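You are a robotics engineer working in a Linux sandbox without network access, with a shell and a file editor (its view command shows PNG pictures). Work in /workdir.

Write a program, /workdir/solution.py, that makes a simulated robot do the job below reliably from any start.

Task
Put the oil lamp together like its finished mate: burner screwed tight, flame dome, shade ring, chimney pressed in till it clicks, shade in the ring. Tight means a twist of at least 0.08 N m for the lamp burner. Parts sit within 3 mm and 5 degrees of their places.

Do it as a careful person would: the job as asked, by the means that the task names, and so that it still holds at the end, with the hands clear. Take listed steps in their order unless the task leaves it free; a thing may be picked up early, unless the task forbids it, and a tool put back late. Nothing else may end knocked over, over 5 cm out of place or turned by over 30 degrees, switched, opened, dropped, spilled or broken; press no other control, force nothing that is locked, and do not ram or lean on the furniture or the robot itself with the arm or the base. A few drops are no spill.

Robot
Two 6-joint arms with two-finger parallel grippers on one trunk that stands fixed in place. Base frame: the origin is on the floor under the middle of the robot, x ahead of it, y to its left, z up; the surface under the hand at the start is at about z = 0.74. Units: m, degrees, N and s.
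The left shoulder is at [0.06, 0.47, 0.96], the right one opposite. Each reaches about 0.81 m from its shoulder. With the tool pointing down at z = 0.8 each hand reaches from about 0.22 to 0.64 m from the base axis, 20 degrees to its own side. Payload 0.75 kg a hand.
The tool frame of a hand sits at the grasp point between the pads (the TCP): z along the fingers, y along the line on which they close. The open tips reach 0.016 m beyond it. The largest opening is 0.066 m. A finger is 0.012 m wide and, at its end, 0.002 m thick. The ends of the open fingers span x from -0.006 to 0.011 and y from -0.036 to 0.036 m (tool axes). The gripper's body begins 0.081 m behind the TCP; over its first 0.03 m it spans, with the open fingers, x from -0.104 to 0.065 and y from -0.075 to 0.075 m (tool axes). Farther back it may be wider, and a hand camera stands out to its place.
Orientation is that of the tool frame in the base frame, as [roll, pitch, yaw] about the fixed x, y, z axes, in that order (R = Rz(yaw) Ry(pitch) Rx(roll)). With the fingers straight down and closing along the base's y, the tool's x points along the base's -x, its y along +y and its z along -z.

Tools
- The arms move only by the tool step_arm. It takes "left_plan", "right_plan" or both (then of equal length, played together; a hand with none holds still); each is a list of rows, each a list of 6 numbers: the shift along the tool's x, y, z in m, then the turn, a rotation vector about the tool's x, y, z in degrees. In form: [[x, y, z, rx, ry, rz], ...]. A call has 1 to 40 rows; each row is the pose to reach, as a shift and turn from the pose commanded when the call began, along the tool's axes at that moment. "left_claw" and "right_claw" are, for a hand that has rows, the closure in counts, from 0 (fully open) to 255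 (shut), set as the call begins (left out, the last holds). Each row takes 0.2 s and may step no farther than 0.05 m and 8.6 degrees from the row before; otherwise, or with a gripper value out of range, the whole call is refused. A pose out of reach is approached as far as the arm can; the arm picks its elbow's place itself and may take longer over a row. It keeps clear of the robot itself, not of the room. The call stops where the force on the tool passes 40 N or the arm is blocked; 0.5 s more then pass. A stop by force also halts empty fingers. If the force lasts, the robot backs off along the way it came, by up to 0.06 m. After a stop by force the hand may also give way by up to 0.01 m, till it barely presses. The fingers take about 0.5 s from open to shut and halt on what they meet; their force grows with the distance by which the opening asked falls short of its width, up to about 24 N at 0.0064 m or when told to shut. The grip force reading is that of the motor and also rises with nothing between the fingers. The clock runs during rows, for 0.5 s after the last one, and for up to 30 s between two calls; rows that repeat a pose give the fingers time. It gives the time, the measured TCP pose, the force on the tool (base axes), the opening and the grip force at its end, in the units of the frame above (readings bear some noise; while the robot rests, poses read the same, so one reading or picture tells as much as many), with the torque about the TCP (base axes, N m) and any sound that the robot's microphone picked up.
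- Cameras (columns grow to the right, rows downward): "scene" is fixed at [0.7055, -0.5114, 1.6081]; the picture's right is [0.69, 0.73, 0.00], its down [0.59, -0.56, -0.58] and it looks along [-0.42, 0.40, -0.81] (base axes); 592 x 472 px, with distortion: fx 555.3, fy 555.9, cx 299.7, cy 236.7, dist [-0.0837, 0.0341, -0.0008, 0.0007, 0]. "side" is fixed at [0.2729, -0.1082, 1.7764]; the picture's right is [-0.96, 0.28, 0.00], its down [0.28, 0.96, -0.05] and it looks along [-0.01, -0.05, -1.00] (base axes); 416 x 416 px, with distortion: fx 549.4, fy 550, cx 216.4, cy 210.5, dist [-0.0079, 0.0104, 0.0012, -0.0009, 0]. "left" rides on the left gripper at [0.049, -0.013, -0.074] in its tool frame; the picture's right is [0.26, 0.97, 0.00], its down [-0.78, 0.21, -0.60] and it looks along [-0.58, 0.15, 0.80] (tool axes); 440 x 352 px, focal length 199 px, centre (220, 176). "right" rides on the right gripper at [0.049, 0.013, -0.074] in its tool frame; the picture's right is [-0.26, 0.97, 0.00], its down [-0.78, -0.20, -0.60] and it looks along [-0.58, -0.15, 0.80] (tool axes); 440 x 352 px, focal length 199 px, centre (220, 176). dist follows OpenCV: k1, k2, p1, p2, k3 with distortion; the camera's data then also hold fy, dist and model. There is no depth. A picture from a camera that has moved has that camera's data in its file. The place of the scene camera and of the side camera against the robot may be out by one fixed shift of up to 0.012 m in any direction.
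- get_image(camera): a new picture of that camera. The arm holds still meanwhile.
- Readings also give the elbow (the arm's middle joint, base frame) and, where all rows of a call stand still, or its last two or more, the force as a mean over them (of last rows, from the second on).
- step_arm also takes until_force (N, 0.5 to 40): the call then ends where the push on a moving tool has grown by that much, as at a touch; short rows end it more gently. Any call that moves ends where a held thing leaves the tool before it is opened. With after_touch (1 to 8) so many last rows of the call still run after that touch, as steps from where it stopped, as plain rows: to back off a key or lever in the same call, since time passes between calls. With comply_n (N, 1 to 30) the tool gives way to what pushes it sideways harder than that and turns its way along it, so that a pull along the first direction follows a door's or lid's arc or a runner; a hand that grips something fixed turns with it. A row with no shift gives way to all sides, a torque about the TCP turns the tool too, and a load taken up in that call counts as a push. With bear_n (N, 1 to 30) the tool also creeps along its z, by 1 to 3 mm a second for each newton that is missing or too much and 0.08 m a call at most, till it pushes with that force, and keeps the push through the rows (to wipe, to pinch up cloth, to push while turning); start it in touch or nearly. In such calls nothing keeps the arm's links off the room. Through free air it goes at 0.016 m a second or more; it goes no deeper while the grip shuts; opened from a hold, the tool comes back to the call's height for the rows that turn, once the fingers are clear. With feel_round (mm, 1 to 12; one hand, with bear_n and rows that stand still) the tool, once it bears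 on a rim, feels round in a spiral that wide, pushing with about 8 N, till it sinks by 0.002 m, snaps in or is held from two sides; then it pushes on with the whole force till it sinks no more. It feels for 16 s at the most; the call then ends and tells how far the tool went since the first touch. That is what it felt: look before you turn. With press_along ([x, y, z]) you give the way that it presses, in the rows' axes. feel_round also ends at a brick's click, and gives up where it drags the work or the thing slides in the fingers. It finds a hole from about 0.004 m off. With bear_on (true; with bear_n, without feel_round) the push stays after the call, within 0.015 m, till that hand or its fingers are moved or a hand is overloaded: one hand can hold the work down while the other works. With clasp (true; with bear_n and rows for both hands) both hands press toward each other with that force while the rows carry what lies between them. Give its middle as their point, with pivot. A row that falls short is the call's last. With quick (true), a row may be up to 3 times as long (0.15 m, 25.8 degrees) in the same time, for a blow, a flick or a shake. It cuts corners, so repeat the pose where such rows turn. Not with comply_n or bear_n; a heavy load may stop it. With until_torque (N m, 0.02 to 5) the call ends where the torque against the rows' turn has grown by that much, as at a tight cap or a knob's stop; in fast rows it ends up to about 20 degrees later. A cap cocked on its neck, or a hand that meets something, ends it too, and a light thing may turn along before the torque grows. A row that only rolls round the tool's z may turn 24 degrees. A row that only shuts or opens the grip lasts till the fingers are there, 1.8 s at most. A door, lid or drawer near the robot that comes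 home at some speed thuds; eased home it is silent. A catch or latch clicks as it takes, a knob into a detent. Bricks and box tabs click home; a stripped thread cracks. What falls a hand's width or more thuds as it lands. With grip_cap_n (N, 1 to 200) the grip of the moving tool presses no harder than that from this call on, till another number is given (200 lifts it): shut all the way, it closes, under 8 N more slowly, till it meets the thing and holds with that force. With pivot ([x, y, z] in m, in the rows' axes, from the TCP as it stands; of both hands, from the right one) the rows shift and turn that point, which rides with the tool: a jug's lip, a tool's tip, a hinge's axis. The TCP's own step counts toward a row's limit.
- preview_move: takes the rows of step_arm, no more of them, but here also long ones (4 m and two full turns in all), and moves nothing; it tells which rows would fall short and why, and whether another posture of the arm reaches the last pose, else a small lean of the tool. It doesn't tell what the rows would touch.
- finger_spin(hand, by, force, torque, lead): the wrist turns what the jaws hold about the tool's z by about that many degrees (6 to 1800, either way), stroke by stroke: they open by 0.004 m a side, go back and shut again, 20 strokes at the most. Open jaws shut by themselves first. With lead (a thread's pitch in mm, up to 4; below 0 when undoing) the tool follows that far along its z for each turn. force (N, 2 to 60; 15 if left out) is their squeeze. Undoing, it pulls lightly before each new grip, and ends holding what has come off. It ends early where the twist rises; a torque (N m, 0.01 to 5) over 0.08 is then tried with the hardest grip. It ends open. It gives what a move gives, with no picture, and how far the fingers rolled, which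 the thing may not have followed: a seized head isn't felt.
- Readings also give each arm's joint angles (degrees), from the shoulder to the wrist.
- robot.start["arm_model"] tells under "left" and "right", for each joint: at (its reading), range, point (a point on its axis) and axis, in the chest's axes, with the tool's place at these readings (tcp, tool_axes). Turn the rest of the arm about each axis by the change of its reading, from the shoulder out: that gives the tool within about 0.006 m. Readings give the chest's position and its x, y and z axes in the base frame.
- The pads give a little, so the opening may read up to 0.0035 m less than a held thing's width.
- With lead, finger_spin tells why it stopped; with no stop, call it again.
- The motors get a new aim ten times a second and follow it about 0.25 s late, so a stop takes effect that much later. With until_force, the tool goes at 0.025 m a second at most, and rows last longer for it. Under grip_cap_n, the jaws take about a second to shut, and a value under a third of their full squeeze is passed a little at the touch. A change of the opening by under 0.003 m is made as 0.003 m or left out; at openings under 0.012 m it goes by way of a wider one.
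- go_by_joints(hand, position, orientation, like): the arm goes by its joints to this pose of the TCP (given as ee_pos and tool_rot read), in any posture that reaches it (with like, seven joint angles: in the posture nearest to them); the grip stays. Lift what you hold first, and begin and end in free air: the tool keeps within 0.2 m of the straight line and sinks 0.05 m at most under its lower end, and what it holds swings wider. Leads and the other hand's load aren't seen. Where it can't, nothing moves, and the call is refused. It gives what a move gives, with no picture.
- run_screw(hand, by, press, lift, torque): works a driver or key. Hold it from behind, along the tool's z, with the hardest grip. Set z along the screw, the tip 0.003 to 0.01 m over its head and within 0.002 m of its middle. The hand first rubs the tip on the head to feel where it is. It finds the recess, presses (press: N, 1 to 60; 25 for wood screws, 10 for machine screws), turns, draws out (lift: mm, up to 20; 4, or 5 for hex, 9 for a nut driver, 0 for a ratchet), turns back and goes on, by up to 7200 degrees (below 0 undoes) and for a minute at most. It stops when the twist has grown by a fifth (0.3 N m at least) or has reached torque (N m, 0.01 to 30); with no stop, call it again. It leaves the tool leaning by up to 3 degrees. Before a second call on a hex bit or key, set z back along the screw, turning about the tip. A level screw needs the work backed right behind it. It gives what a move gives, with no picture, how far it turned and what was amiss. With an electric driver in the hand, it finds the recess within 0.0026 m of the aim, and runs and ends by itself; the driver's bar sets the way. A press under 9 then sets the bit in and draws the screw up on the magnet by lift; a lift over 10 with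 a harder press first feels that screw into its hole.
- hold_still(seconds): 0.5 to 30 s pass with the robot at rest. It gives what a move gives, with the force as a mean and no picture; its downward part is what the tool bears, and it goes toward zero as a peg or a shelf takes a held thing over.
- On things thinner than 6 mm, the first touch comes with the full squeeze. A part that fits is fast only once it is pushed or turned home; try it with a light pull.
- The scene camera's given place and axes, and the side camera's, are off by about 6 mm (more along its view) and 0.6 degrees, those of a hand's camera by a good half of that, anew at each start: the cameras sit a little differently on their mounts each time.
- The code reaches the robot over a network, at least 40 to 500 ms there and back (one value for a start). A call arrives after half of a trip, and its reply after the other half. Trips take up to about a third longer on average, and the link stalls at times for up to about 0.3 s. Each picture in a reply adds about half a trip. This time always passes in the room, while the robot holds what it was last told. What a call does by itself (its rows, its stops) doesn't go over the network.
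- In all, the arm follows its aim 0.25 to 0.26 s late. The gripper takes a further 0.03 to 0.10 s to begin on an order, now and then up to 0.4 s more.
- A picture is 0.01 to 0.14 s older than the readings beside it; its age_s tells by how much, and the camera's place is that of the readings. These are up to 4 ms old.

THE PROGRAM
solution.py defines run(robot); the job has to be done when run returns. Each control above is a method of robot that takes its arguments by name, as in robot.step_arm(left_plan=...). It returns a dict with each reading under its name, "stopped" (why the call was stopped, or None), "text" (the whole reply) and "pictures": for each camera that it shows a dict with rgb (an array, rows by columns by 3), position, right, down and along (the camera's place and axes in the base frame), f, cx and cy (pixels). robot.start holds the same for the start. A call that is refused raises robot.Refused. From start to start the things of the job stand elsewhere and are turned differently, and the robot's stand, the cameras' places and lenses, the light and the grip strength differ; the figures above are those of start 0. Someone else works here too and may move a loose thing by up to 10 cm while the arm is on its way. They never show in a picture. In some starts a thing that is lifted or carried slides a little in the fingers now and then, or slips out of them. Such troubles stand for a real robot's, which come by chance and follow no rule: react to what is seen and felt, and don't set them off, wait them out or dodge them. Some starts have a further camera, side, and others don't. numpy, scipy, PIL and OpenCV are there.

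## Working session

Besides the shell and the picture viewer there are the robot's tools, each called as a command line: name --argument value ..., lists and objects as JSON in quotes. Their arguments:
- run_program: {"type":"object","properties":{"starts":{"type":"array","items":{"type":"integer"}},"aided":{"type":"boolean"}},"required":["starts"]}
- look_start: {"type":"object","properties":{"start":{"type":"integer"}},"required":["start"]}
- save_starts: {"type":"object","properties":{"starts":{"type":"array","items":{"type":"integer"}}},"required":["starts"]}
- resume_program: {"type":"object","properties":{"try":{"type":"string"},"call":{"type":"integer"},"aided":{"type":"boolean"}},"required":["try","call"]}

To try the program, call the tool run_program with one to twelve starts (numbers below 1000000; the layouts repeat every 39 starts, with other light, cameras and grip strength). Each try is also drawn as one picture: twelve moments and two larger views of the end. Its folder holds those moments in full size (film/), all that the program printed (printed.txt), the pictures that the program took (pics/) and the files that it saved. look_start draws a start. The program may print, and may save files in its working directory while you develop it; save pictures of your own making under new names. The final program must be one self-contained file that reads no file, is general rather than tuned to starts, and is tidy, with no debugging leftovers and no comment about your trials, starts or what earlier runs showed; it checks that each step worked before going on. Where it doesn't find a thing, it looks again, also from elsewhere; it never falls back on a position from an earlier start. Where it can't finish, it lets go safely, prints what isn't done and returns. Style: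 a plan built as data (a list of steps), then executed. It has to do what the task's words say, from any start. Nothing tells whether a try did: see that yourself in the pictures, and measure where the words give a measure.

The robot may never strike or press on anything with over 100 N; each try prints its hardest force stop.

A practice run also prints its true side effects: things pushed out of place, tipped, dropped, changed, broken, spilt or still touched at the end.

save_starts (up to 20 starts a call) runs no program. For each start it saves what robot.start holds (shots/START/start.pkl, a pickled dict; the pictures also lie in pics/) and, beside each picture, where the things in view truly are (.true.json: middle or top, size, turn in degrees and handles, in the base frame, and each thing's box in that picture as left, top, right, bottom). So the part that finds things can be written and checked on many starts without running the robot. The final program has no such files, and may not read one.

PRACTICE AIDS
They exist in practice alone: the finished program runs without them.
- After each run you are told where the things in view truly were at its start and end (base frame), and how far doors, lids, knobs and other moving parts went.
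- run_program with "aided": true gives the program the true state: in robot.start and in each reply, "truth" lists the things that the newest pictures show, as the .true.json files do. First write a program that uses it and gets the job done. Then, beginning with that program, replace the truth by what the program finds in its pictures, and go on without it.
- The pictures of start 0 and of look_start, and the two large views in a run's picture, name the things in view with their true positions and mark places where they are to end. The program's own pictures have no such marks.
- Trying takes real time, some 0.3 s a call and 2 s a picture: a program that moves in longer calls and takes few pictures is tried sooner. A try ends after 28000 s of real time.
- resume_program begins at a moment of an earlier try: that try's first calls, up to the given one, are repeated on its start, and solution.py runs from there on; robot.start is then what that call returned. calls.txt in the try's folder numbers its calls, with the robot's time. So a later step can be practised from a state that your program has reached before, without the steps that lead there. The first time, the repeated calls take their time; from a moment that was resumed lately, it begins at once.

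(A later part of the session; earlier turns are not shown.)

run_program --starts '[0,2,3,6,8,9,13,16,17,25,34,38]' --aided true

```text
start 0: the program ran to its end; ended at 198 s after 84 calls; force stops 0; side effects: none; picture: runs/039_start0/film.png
truly, at the start (base frame, m): china lamp font middle [0.447, -0.204, 0.788], turned -74.0 degrees; flame dome middle [0.402, -0.116, 0.753], turned 82.0 degrees; shade ring middle [0.505, -0.012, 0.744], turned -53.0 degrees; lamp shade middle [0.465, -0.384, 0.774], turned -4.0 degrees; lamp burner middle [0.283, -0.115, 0.76], turned -24.0 degrees; lamp chimney middle [0.278, -0.407, 0.76], turned 40.0 degrees; cracked idler wheel middle [0.398, 0.245, 0.745], turned -90.0 degrees; new idler wheel middle [0.308, 0.25, 0.745], turned -90.0 degrees; green scrap tray middle [0.513, 0.225, 0.751], turned -90.0 degrees; finished oil lamp middle [0.698, -0.12, 0.851], turned -120.0 degrees; tent card middle [0.678, 0.0, 0.765], turned -90.0 degrees
truly, at the end (base frame, m): china lamp font middle [0.447, -0.204, 0.788], turned -74.0 degrees; flame dome middle [0.398, -0.031, 0.753], turned 3.0 degrees; shade ring middle [0.505, -0.012, 0.744], turned -53.0 degrees; lamp shade middle [0.465, -0.384, 0.774], turned -4.0 degrees; lamp burner middle [0.294, -0.094, 0.759], turned -15.0 degrees; lamp chimney middle [0.278, -0.407, 0.76], turned 40.0 degrees; new idler wheel middle [0.308, 0.25, 0.745], turned -90.0 degrees; cracked idler wheel middle [0.398, 0.245, 0.745], turned -90.0 degrees; green scrap tray middle [0.513, 0.225, 0.751], turned -90.0 degrees; tent card middle [0.678, 0.0, 0.765], turned -90.0 degrees; finished oil lamp middle [0.698, -0.12, 0.851], turned -120.0 degrees
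dome 0; dome 90; burner 0; burner 50;

start 2: the program ran to its end; ended at 167 s after 74 calls; force stops 0; side effects: none; picture: runs/039_start2/film.png
truly, at the start (base frame, m): china lamp font middle [0.298, -0.117, 0.788], turned 28.0 degrees; flame dome middle [0.206, -0.004, 0.753], turned 55.0 degrees; shade ring middle [0.379, 0.117, 0.744], turned 180.0 degrees; lamp shade middle [0.508, -0.273, 0.774], turned 86.0 degrees; lamp burner middle [0.492, -0.135, 0.76], turned -76.0 degrees; lamp chimney middle [0.506, 0.012, 0.76], turned -127.0 degrees; finished oil lamp middle [0.648, -0.02, 0.851], turned -120.0 degrees; new idler wheel middle [0.258, 0.35, 0.745], turned -90.0 degrees; cracked idler wheel middle [0.348, 0.345, 0.745], turned -90.0 degrees; green scrap tray middle [0.463, 0.325, 0.751], turned -90.0 degrees
truly, at the end (base frame, m): 
dome 0; dome no way
burner 0; burner the burner is not where it was

start 3: the program ran to its end; ended at 262 s after 138 calls; force stops 0; side effects: none; picture: runs/039_start3/film.png
truly, at the start (base frame, m): china lamp font middle [0.401, -0.389, 0.788], turned 178.0 degrees; flame dome middle [0.335, -0.121, 0.753], turned -24.0 degrees; shade ring middle [0.409, 0.076, 0.744], turned -38.0 degrees; lamp shade middle [0.275, -0.385, 0.774], turned -94.0 degrees; lamp burner middle [0.396, -0.275, 0.76], turned 65.0 degrees; lamp chimney middle [0.476, -0.127, 0.76], turned -30.0 degrees; new idler wheel middle [0.308, 0.25, 0.745], turned -90.0 degrees; cracked idler wheel middle [0.398, 0.245, 0.745], turned -90.0 degrees; green scrap tray middle [0.513, 0.225, 0.751], turned -90.0 degrees; finished oil lamp middle [0.698, -0.12, 0.851],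 turned -120.0 degrees
truly, at the end (base frame, m): china lamp font middle [0.401, -0.389, 0.788], turned 178.0 degrees; flame dome middle [0.396, -0.141, 0.753], turned -27.0 degrees; shade ring middle [0.409, 0.076, 0.744], turned -38.0 degrees; lamp shade middle [0.275, -0.385, 0.774], turned -94.0 degrees; lamp burner middle [0.325, -0.286, 0.761], turned 126.0 degrees; lamp chimney middle [0.496, -0.1, 0.76], turned 49.0 degrees; portable record player middle [0.428, 0.44, 0.796], turned -90.0 degrees; new idler wheel middle [0.308, 0.25, 0.745], turned -90.0 degrees; cracked idler wheel middle [0.398, 0.245, 0.745], turned -90.0 degrees; finished oil lamp middle [0.698, -0.12, 0.851], turned -120.0 degrees
dome 0; burner 0; burner 115;

start 6: the program ran to its end; ended at 190 s after 81 calls; force stops 0; side effects: none; picture: runs/039_start6/film.png
truly, at the start (base frame, m): china lamp font middle [0.469, -0.289, 0.788], turned 93.0 degrees; flame dome middle [0.385, -0.303, 0.753], turned 75.0 degrees; shade ring middle [0.361, 0.028, 0.744], turned 160.0 degrees; lamp shade middle [0.46, -0.496, 0.774], turned -96.0 degrees; lamp burner middle [0.306, -0.199, 0.76], turned -10.0 degrees; lamp chimney middle [0.431, -0.129, 0.76], turned 102.0 degrees; new idler wheel middle [0.258, 0.2, 0.745], turned -90.0 degrees; cracked idler wheel middle [0.348, 0.195, 0.745], turned -90.0 degrees; green scrap tray middle [0.463, 0.175, 0.751], turned -90.0 degrees; finished oil lamp middle [0.648, -0.17, 0.851], turned -120.0 degrees; tent card middle [0.628, -0.05, 0.765], turned -90.0 degrees
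truly, at the end (base frame, m): china lamp font middle [0.469, -0.289, 0.788], turned 93.0 degrees; flame dome middle [0.393, -0.291, 0.753], turned 149.0 degrees; shade ring middle [0.361, 0.028, 0.744], turned 160.0 degrees; lamp shade middle [0.46, -0.496, 0.774], turned -96.0 degrees; lamp burner middle [0.299, -0.174, 0.763], turned -23.0 degrees; lamp chimney middle [0.431, -0.129, 0.76], turned 102.0 degrees; new idler wheel middle [0.258, 0.2, 0.745], turned -90.0 degrees; cracked idler wheel middle [0.348, 0.195, 0.745], turned -90.0 degrees; green scrap tray middle [0.463, 0.175, 0.751], turned -90.0 degrees; tent card middle [0.628, -0.05, 0.765], turned -90.0 degrees; finished oil lamp middle [0.648, -0.17, 0.851], turned -120.0 degrees
dome 0; dome 90; burner 0; burner 50;

start 8: the program ran to its end; ended at 186 s after 93 calls; force stops 0; side effects: none; picture: runs/039_start8/film.png
truly, at the start (base frame, m): china lamp font middle [0.276, -0.07, 0.788], turned -52.0 degrees; flame dome middle [0.296, -0.169, 0.753], turned -91.0 degrees; shade ring middle [0.43, 0.066, 0.744], turned 109.0 degrees; lamp shade middle [0.297, -0.321, 0.774], turned 139.0 degrees; lamp burner middle [0.424, -0.197, 0.76], turned -24.0 degrees; lamp chimney middle [0.416, -0.089, 0.76], turned 38.0 degrees; cracked idler wheel middle [0.348, 0.295, 0.745], turned -90.0 degrees; green scrap tray middle [0.463, 0.275, 0.751], turned -90.0 degrees; new idler wheel middle [0.258, 0.3, 0.745], turned -90.0 degrees; finished oil lamp middle [0.648, -0.07, 0.851], turned -120.0 degrees; tent card middle [0.628, 0.05, 0.765], turned -90.0 degrees
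truly, at the end (base frame, m): china lamp font middle [0.276, -0.07, 0.788], turned -52.0 degrees; flame dome middle [0.312, -0.165, 0.753], turned -58.0 degrees; shade ring middle [0.43, 0.066, 0.744], turned 109.0 degrees; lamp shade middle [0.297, -0.321, 0.774], turned 139.0 degrees; lamp burner middle [0.404, -0.189, 0.764], turned -51.0 degrees; lamp chimney middle [0.419, -0.091, 0.76], turned -21.0 degrees; finished oil lamp middle [0.648, -0.07, 0.851], turned -120.0 degrees; tent card middle [0.628, 0.05, 0.765], turned -90.0 degrees; cracked idler wheel middle [0.348, 0.295, 0.745], turned -90.0 degrees; green scrap tray middle [0.463, 0.275, 0.751], turned -90.0 degrees; new idler wheel middle [0.258, 0.3, 0.745], turned -90.0 degrees
dome 0; dome 90; burner 0; burner 50;

start 9: the program ran to its end; ended at 205 s after 98 calls; force stops 0; side effects: none; picture: runs/039_start9/film.png
truly, at the start (base frame, m): china lamp font middle [0.35, -0.1, 0.788], turned 177.0 degrees; flame dome middle [0.479, -0.103, 0.753], turned -128.0 degrees; shade ring middle [0.335, 0.163, 0.744], turned 79.0 degrees; lamp shade middle [0.385, -0.251, 0.774], turned -143.0 degrees; lamp burner middle [0.354, 0.039, 0.76], turned 48.0 degrees; lamp chimney middle [0.518, -0.189, 0.76], turned 23.0 degrees; finished oil lamp middle [0.648, 0.03, 0.851], turned -120.0 degrees; new idler wheel middle [0.258, 0.4, 0.745], turned -90.0 degrees; cracked idler wheel middle [0.348, 0.395, 0.745], turned -90.0 degrees
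truly, at the end (base frame, m): china lamp font middle [0.35, -0.1, 0.788], turned 177.0 degrees; flame dome middle [0.496, -0.116, 0.753], turned -130.0 degrees; shade ring middle [0.335, 0.163, 0.744], turned 79.0 degrees; lamp shade middle [0.385, -0.251, 0.774], turned -143.0 degrees; lamp burner middle [0.318, -0.044, 0.76], turned -47.0 degrees; lamp chimney middle [0.518, -0.189, 0.76], turned 23.0 degrees; finished oil lamp middle [0.648, 0.03, 0.851], turned -120.0 degrees; tent card middle [0.628, 0.15, 0.765], turned -90.0 degrees; cracked idler wheel middle [0.348, 0.395, 0.745], turned -90.0 degrees
dome 0; dome 90; burner 0; burner 50;

start 13: the program ran to its end; ended at 285 s after 144 calls; force stops 0; side effects: none; picture: runs/039_start13/film.png
truly, at the start (base frame, m): china lamp font middle [0.441, -0.18, 0.788], turned 97.0 degrees; flame dome middle [0.448, -0.293, 0.753], turned 102.0 degrees; shade ring middle [0.585, -0.031, 0.744], turned 108.0 degrees; lamp shade middle [0.464, -0.432, 0.774], turned 125.0 degrees; lamp burner middle [0.451, -0.055, 0.76], turned -106.0 degrees; lamp chimney middle [0.622, -0.323, 0.76], turned -176.0 degrees; new idler wheel middle [0.358, 0.2, 0.745], turned -90.0 degrees; cracked idler wheel middle [0.448, 0.195, 0.745], turned -90.0 degrees; green scrap tray middle [0.563, 0.175, 0.751], turned -90.0 degrees; finished oil lamp middle [0.748, -0.17, 0.851], turned -120.0 degrees
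truly, at the end (base frame, m): china lamp font middle [0.384, -0.106, 0.788], turned 94.0 degrees; flame dome middle [0.44, -0.237, 0.753], turned -103.0 degrees; shade ring middle [0.585, -0.031, 0.744], turned 108.0 degrees; lamp shade middle [0.464, -0.432, 0.774], turned 125.0 degrees; lamp burner middle [0.476, -0.069, 0.759], turned -109.0 degrees; lamp chimney middle [0.622, -0.323, 0.76], turned -176.0 degrees; cracked idler wheel middle [0.448, 0.195, 0.745], turned -90.0 degrees; new idler wheel middle [0.358, 0.2, 0.745], turned -90.0 degrees; green scrap tray middle [0.563, 0.175, 0.751], turned -90.0 degrees; tent card middle [0.728, -0.05, 0.765], turned -90.0 degrees; portable record player middle [0.478, 0.39, 0.796], turned -90.0 degrees; finished oil lamp middle [0.748, -0.17, 0.851], turned -120.0 degrees
dome 0; dome 90; burner 0; burner 50;

start 16: the program ran to its end; ended at 246 s after 105 calls; force stops 0; side effects: none; picture: runs/039_start16/film.png
truly, at the start (base frame, m): china lamp font middle [0.48, -0.197, 0.788], turned -5.0 degrees; flame dome middle [0.514, -0.094, 0.753], turned 5.0 degrees; shade ring middle [0.543, 0.156, 0.744], turned -30.0 degrees; lamp shade middle [0.345, -0.182, 0.774], turned -174.0 degrees; lamp burner middle [0.312, -0.015, 0.76], turned 6.0 degrees; lamp chimney middle [0.439, 0.014, 0.76], turned -144.0 degrees; new idler wheel middle [0.358, 0.4, 0.745], turned -90.0 degrees; cracked idler wheel middle [0.448, 0.395, 0.745], turned -90.0 degrees
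truly, at the end (base frame, m): china lamp font middle [0.48, -0.197, 0.788], turned -5.0 degrees; flame dome middle [0.544, -0.147, 0.753], turned 1.0 degrees; shade ring middle [0.543, 0.156, 0.744], turned -30.0 degrees; lamp shade middle [0.345, -0.182, 0.774], turned -174.0 degrees; lamp burner middle [0.291, 0.005, 0.759], turned 76.0 degrees; lamp chimney middle [0.439, 0.014, 0.76], turned -144.0 degrees; new idler wheel middle [0.358, 0.4, 0.745], turned -90.0 degrees; cracked idler wheel middle [0.448, 0.395, 0.745], turned -90.0 degrees; portable record player middle [0.478, 0.59, 0.796], turned -90.0 degrees
dome 0; dome the dome has been moved
burner 0; burner 50;

start 17: the program ran to its end; ended at 246 s after 118 calls; force stops 0; side effects: none; picture: runs/039_start17/film.png
truly, at the start (base frame, m): china lamp font middle [0.498, -0.167, 0.788], turned 40.0 degrees; flame dome middle [0.362, -0.16, 0.753], turned 81.0 degrees; shade ring middle [0.532, 0.055, 0.744], turned -175.0 degrees; lamp shade middle [0.354, -0.076, 0.774], turned -1.0 degrees; lamp burner middle [0.384, 0.126, 0.76], turned 130.0 degrees; lamp chimney middle [0.361, -0.35, 0.76], turned 120.0 degrees; finished oil lamp middle [0.698, -0.07, 0.851], turned -120.0 degrees; new idler wheel middle [0.308, 0.3, 0.745], turned -90.0 degrees; cracked idler wheel middle [0.398, 0.295, 0.745], turned -90.0 degrees
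truly, at the end (base frame, m): china lamp font middle [0.498, -0.167, 0.788], turned 40.0 degrees; flame dome middle [0.412, -0.093, 0.752], turned 134.0 degrees; shade ring middle [0.532, 0.055, 0.744], turned -175.0 degrees; lamp shade middle [0.354, -0.076, 0.774], turned -1.0 degrees; lamp burner middle [0.362, 0.119, 0.759], turned 150.0 degrees; lamp chimney middle [0.361, -0.35, 0.76], turned 120.0 degrees; cracked idler wheel middle [0.398, 0.295, 0.745], turned -90.0 degrees; new idler wheel middle [0.308, 0.3, 0.745], turned -90.0 degrees; green scrap tray middle [0.513, 0.275, 0.751], turned -90.0 degrees; portable record player middle [0.428, 0.49, 0.796], turned -90.0 degrees; tent card middle [0.678, 0.05, 0.765], turned -90.0 degrees; finished oil lamp middle [0.698, -0.07, 0.851], turned -120.0 degrees
dome 0; dome 90; burner 0; burner 50;

start 25: the program ran to its end; ended at 207 s after 105 calls; force stops 0; side effects: none; picture: runs/039_start25/film.png
truly, at the start (base frame, m): china lamp font middle [0.458, -0.07, 0.788], turned 1.0 degrees; flame dome middle [0.408, -0.275, 0.753], turned 177.0 degrees; shade ring middle [0.546, 0.054, 0.744], turned 111.0 degrees; lamp shade middle [0.319, -0.35, 0.774], turned -94.0 degrees; lamp burner middle [0.341, 0.049, 0.76], turned -158.0 degrees; lamp chimney middle [0.273, -0.09, 0.76], turned 110.0 degrees; new idler wheel middle [0.308, 0.3, 0.745], turned -90.0 degrees; cracked idler wheel middle [0.398, 0.295, 0.745], turned -90.0 degrees; green scrap tray middle [0.513, 0.275, 0.751], turned -90.0 degrees; tent card middle [0.678, 0.05, 0.765], turned -90.0 degrees; finished oil lamp middle [0.698, -0.07, 0.851], turned -120.0 degrees; portable record player middle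 [0.428, 0.49, 0.796], turned -90.0 degrees
truly, at the end (base frame, m): china lamp font middle [0.458, -0.07, 0.788], turned 1.0 degrees; flame dome middle [0.518, -0.315, 0.753], turned -96.0 degrees; shade ring middle [0.546, 0.054, 0.744], turned 111.0 degrees; lamp shade middle [0.319, -0.35, 0.774], turned -94.0 degrees; lamp burner middle [0.332, 0.069, 0.759], turned -177.0 degrees; lamp chimney middle [0.273, -0.09, 0.76], turned 110.0 degrees; new idler wheel middle [0.308, 0.3, 0.745], turned -90.0 degrees; cracked idler wheel middle [0.398, 0.295, 0.745], turned -90.0 degrees; green scrap tray middle [0.513, 0.275, 0.751], turned -90.0 degrees; portable record player middle [0.428, 0.49, 0.796], turned -90.0 degrees; tent card middle [0.678, 0.05, 0.765], turned -90.0 degrees; turntable platter middle [0.368, 0.718, 0.76], turned -90.0 degrees; finished oil lamp middle [0.698, -0.07, 0.851], turned -120.0 degrees
dome 0; dome 90; burner 0; burner 50;

start 34: the program ran to its end; ended at 197 s after 84 calls; force stops 0; side effects: none; picture: runs/039_start34/film.png
truly, at the start (base frame, m): china lamp font middle [0.421, -0.146, 0.788], turned 61.0 degrees; flame dome middle [0.318, -0.119, 0.753], turned 109.0 degrees; shade ring middle [0.511, 0.058, 0.744], turned -33.0 degrees; lamp shade middle [0.528, -0.355, 0.774], turned 48.0 degrees; lamp burner middle [0.583, -0.224, 0.76], turned -120.0 degrees; lamp chimney middle [0.31, -0.314, 0.76], turned -132.0 degrees; cracked idler wheel middle [0.398, 0.295, 0.745], turned -90.0 degrees; new idler wheel middle [0.308, 0.3, 0.745], turned -90.0 degrees; green scrap tray middle [0.513, 0.275, 0.751], turned -90.0 degrees; finished oil lamp middle [0.698, -0.07, 0.851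], turned -120.0 degrees; tent card middle [0.678, 0.05, 0.765], turned -90.0 degrees
truly, at the end (base frame, m): china lamp font middle [0.421, -0.146, 0.788], turned 61.0 degrees; flame dome middle [0.299, -0.114, 0.753], turned 74.0 degrees; shade ring middle [0.511, 0.058, 0.744], turned -33.0 degrees; lamp shade middle [0.528, -0.355, 0.774], turned 48.0 degrees; lamp burner middle [0.538, -0.222, 0.761], turned -82.0 degrees; lamp chimney middle [0.31, -0.314, 0.76], turned -132.0 degrees; finished oil lamp middle [0.698, -0.07, 0.851], turned -120.0 degrees; tent card middle [0.678, 0.05, 0.765], turned -90.0 degrees; portable record player middle [0.428, 0.49, 0.796], turned -90.0 degrees; new idler wheel middle [0.308, 0.3, 0.745], turned -90.0 degrees; cracked idler wheel middle [0.398, 0.295, 0.745], turned -90.0 degrees; green scrap tray middle [0.513, 0.275, 0.751], turned -90.0 degrees
dome 0; dome 90; burner 0; burner 115;

start 38: the program ran to its end; ended at 371 s after 160 calls; force stops 0; side effects: none; picture: runs/039_start38/film.png
truly, at the start (base frame, m): china lamp font middle [0.446, -0.187, 0.788], turned -150.0 degrees; flame dome middle [0.448, -0.082, 0.753], turned -99.0 degrees; shade ring middle [0.397, 0.09, 0.744], turned 150.0 degrees; lamp shade middle [0.283, -0.376, 0.774], turned 71.0 degrees; lamp burner middle [0.365, -0.044, 0.76], turned -9.0 degrees; lamp chimney middle [0.304, -0.21, 0.76], turned 155.0 degrees; cracked idler wheel middle [0.398, 0.245, 0.745], turned -90.0 degrees; new idler wheel middle [0.308, 0.25, 0.745], turned -90.0 degrees; green scrap tray middle [0.513, 0.225, 0.751], turned -90.0 degrees; finished oil lamp middle [0.698, -0.12, 0.851], turned -120.0 degrees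; tent card middle [0.678, 0.0, 0.765], turned -90.0 degrees
truly, at the end (base frame, m): china lamp font middle [0.446, -0.187, 0.788], turned -150.0 degrees; flame dome middle [0.362, -0.114, 0.753], turned 8.0 degrees; shade ring middle [0.397, 0.09, 0.744], turned 150.0 degrees; lamp shade middle [0.283, -0.376, 0.774], turned 71.0 degrees; lamp burner middle [0.371, -0.064, 0.759], turned -50.0 degrees; lamp chimney middle [0.304, -0.21, 0.76], turned 155.0 degrees; cracked idler wheel middle [0.398, 0.245, 0.745], turned -90.0 degrees; new idler wheel middle [0.308, 0.25, 0.745], turned -90.0 degrees; green scrap tray middle [0.513, 0.225, 0.751], turned -90.0 degrees; tent card middle [0.678, 0.0, 0.765], turned -90.0 degrees; finished oil lamp middle [0.698, -0.12, 0.851], turned -120.0 degrees
dome 0; dome 90; burner 0; burner 50;
```

```bash
cd /workdir; ls; ls src src_ctx8 dev; wc -l src/*.py src_ctx8/*.py; diff -r src src_ctx8 | head -400
```

```text
dev
out
pics
runs
shots
solution.py
src
src_ctx2
src_ctx8
start0
dev:
ba.py
base0.py
cal0.py
cal1.py
cj.py
e1.py
e10.py
e11.py
e12.py
e2.py
e3.py
e4.py
e5.py
e6.py
e7.py
e8.py
e9.py
ed.py
err.py
err2.py
ex1.py
ex2.py
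fing.py
fing2.py
fl.py
fric.py
grid.py
harness.py
kin0.py
last.sh
ld.py
lib0.py
mchim.py
mk.py
mont.py
mring.py
mv.py
ph.py
rl.py
sh2.sh
short.sh
st.py
stiff.py
t_anc.py
t_glass.py
t_hand.py
t_hand2.py
t_p2.py
t_plan.py
t_ref.py
t_set.py
t_start.py
t_tab.py
t_tab2.py
tq.py
tr.py
tt.py
v0.py
viz.py
zo.py

src:
s1_base.py
s2_vision.py
s3_world.py
s4_arm.py
s5_plan.py
s6_job.py

src_ctx8:
s1_base.py
s2_vision.py
s3_world.py
s4_arm.py
s5_plan.py
s6_job.py
   166 src/s1_base.py
   300 src/s2_vision.py
   486 src/s3_world.py
   261 src/s4_arm.py
   251 src/s5_plan.py
   520 src/s6_job.py
   166 src_ctx8/s1_base.py
   300 src_ctx8/s2_vision.py
   473 src_ctx8/s3_world.py
   261 src_ctx8/s4_arm.py
   243 src_ctx8/s5_plan.py
   504 src_ctx8/s6_job.py
  3931 total
diff -r src/s3_world.py src_ctx8/s3_world.py
5,7c5,7
< # The leans of its axis at which a thing can rest on the table, and further ones after it has toppled.
< RESTS = {'font': [0], 'burner': [0], 'dome': [0], 'ring': [0], 'shade': [0], 'chimney': [97.5, 0], 'mate': [0]}
< TOPPLED = {'burner': [50, 115, 180], 'dome': [90, 180]}
---
> # The ways a part can rest on the table: the lean of its axis and the height of its origin.
> RESTS = {'font': [(0, 0)], 'burner': [(0, 0)], 'dome': [(0, 0)], 'ring': [(0, 0)], 'shade': [(0, 0)],
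>          'chimney': [(97.5, 0.0272), (0, 0)], 'mate': [(0, 0)]}
12c12
< SWIVELS = {'burner': 0.008, 'dome': 0.003, 'ring': 0.003, 'chimney': 0.008}
---
> SWIVELS = {'dome': 0.003, 'ring': 0.003, 'chimney': 0.008}
17d16
< PROPPED = spread([0, 0, 1.5], [5, 5, 0])
32,36c31,35
< def resting(shape, lean, spot, heading=0.0):
<     """The frame of a shape that touches the table with its middle above the spot."""
<     axes = spin(Z, heading) @ spin(Y, lean)
<     middle, depth = axes @ shape.middle, (shape.start @ -axes[2, ::2]).max()
<     return pose([spot[0] - middle[0], spot[1] - middle[1], TABLE + depth], axes)
---
> def resting(shape, rest, spot, heading=0.0):
>     """The frame of a shape that rests on the table with its middle above the spot."""
>     axes = spin(Z, heading) @ spin(Y, rest[0])
>     middle = axes @ shape.middle
>     return pose([spot[0] - middle[0], spot[1] - middle[1], TABLE + rest[1]], axes)
67,68c66
<         self.finger_fits, self.stood = dict.fromkeys(HANDS, 0), []
<         self.upset, self.studied = set(), set()
---
>         self.finger_fits, self.turn_known, self.stood = dict.fromkeys(HANDS, 0), set(), []
83,97d80
<     def lose(self, name):
<         """Notes that a thing has gone from its place, and may have toppled if it is of that kind."""
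<         self.lost.add(name)
<         self.upset |= {name} & set(TOPPLED)
< 
<     def rests(self, name):
<         return RESTS[name] + (TOPPLED[name] if name in self.upset else [])
< 
<     def rested(self, name, frame):
<         """The frame, as near to this one as can be, in which a thing rests on the table."""
<         shape = SHAPES[name.replace('mate', 'font')]
<         lean = min(self.rests(name), key=lambda lean: abs(lean - angle(frame[:3, 2], Z)))
<         heading = heading_of(frame[:3, 2] if lean % 180 else frame[:3, 0])
<         return resting(shape, lean, carry(frame, shape.middle), heading)
< 
99,101c82,86
<         """Enters a thing as resting on the table; a toppled burner may be propped up by its wheel."""
<         frame = self.rested(name, frame)
<         self.put(name, None, frame, doubt + PROPPED * (name == 'burner' and frame[2, 2] < 0.9))
---
>         """Enters a thing as resting on the table, as near to this frame as it can."""
>         shape = SHAPES[name.replace('mate', 'font')]
>         rest = min(RESTS[name], key=lambda rest: abs(rest[0] - angle(frame[:3, 2], Z)))
>         heading = heading_of(frame[:3, 2] if rest[0] % 180 else frame[:3, 0])
>         self.put(name, None, resting(shape, rest, carry(frame, shape.middle), heading), doubt)
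394,396c379,381
<             for lean in self.rests(name):
<                 for heading in range(0, 360, 24) if lean % 180 else [0]:
<                     frame = shifted(resting(shape, lean, spot, heading), Z * rise)
---
>             for rest in RESTS[name]:
>                 for heading in range(0, 360, 24) if rest[0] % 180 else [0]:
>                     frame = shifted(resting(shape, rest, spot, heading), Z * rise)
410c395,396
<                     suspects.append(self.rested(name, fit.frame))
---
>                     rest = min(RESTS[name], key=lambda r: abs(r[0] - angle(frame[:3, 2], Z)))
>                     suspects.append(resting(shape, rest, carry(fit.frame, shape.middle), heading_of(fit.frame[:3, 2])))
443c429
<         self.lay(name, frame, ON_TABLE / 4)
---
>         self.put(name, None, frame, ON_TABLE / 4)
445c431
<         self.studied.discard(name)
---
>         self.turn_known.discard(name)
470c456
<         self.studied.discard(name)
---
>         self.turn_known.discard(name)
486a473
>         self.turn_known.add(name)
diff -r src/s4_arm.py src_ctx8/s4_arm.py
69c69
<             world.lose(name)
---
>             world.lost.add(name)
diff -r src/s5_plan.py src_ctx8/s5_plan.py
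100c100
<         turns = CLEAR_TURNS.get(name, TURNS) if name in self.world.studied else TURNS
---
>         turns = CLEAR_TURNS[name] if name in self.world.turn_known else TURNS
109c109
<             ways, rolls = [], {roll: abs(roll) / 20 for roll in ROLLS} if tilt < 160 else dict.fromkeys(TURNS, 0)
---
>             ways = []
112,113c112,113
<                     ways = [self.take(hand, name, frame, [grasp]).plus(0.15 * rank + rolls[roll] + choice)
<                             for rank, slant in enumerate(SLANTS) for roll in rolls
---
>                     ways = [self.take(hand, name, frame, [grasp]).plus(0.15 * rank + abs(roll) / 20 + choice)
>                             for rank, slant in enumerate(SLANTS) for roll in ROLLS
130,131c130,131
<     def viewpoint(self, hand, target, turns=TURNS):
<         """A posture in which a hand's camera sees a point from the side, from one of these directions."""
---
>     def viewpoint(self, hand):
>         """A posture in which a hand's camera sees the top of the lamp from the side."""
134,135c134,135
<         pairs = [(pose(target, spin(Z, turn)), tool) for turn in turns]
<         return self.best(hand, 'shade', pairs, 0, self.world.obstacles())
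---
>         tops = turned(self.world.frame('font') @ pose(Z * 0.13))
>         return self.best(hand, 'shade', [(top, tool) for top in tops], 0, self.world.obstacles())
171,181c171,177
<         """Free places from which a part can go on to the lamp, each as its cost and its frames, the best first.
< 
<         A toppled part that can't be turned all the way is let go a little short of its rest, and rocks into it."""
<         world, shape, places = self.world, SHAPES[name], []
<         servers = {} if name == 'font' else self.servers(name, world.frame('font'))
<         for (cost, spot), lean in itertools.product(self.spots(hand, name, servers, shun), world.rests(name)):
<             turns, frame = TURNS, resting(shape, lean, spot)
<             if lean:
<                 grasps = lying_grasps(HOLDS[name].waists[0], lean - SLANTS[0])
<                 turns = [t for t in TURNS if self.take(hand, name, resting(shape, lean, spot, t), grasps).cost < 0.7]
<                 cost += 2.6 + abs(lean - RESTS[name][0]) / 30
---
>         """Free places from which a part can go on to the lamp, each as its cost and its frames, the best first."""
>         servers, places = {} if name == 'font' else self.servers(name, self.world.frame('font')), []
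>         for (cost, spot), rest in itertools.product(self.spots(hand, name, servers, shun), RESTS[name]):
>             frames = [resting(SHAPES[name], rest, spot, turn) for turn in TURNS]
>             if rest[0]:
>                 grasps = lying_grasps(HOLDS[name].waists[0], rest[0] - SLANTS[0])
>                 places.append((cost + 2.6, [f for f in frames if self.take(hand, name, f, grasps).cost < 0.7]))
183,188c179,181
<                 cost += min(self.direct(name, frame, servers).cost, DEAD_END)
<             else:
<                 cost += self.outlook(frame) if len(places) < 5 and norm((spot - SHOULDER[hand])[:2]) < 0.57 else np.inf
<             if cost < np.inf:
<                 places += [(cost + short / 25, [resting(shape, lean + short, spot, turn) for turn in turns])
<                            for short in ((0, 25) if name in world.upset else (0,))]
---
>                 places.append((cost + min(self.direct(name, frames[0], servers).cost, DEAD_END), frames))
>             elif len(places) < 5 and norm((spot - SHOULDER[hand])[:2]) < 0.57 and self.outlook(frames[0]) < np.inf:
>                 places.append((cost + self.outlook(frames[0]), frames))
193d185
<         from_above = pose(axes=spin(Z, -heading_of(grasp[:3, 2])))
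196c188
<                 way = self.best(hand, name, [(frame @ from_above, grasp) for frame in frames], 0.04, obstacles)
---
>                 way = self.best(hand, name, [(frame, grasp) for frame in frames], 0.04, obstacles)
diff -r src/s6_job.py src_ctx8/s6_job.py
54c54
<                 self.world.lose(name)
---
>                 self.world.lost.add(name)
57,70d56
<     def study(self, hand, name):
<         """Makes out from close by how a part that may have toppled lies, and how a standing one is turned."""
<         world = self.world
<         if name in world.upset:
<             world.lose(name)
<             self.look(hand)
<             if not self.seek(name):
<                 raise Trouble(f'the {name} is not where it was')
<         else:
<             self.see(hand, name)
<         if name in RODS and world.tilt(name) < 20:
<             world.find_turn(self.views[0], name)
<         world.studied.add(name)
< 
136,138d121
<         if name in {*RODS, *world.upset} - world.studied:
<             self.study(hand, name)
<             return False
139a123,125
>         if name in RODS and name not in world.turn_known and world.tilt(name) < 20:
>             world.find_turn(self.views[0], name)
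>             return False
211d196
<         world.studied -= world.upset
330,331c315
<         top = carry(self.world.frame('font'), Z * 0.13)
<         way = cheapest(self.planner.viewpoint(hand, top) for hand in HANDS)
---
>         way = cheapest(self.planner.viewpoint(hand) for hand in HANDS)
```

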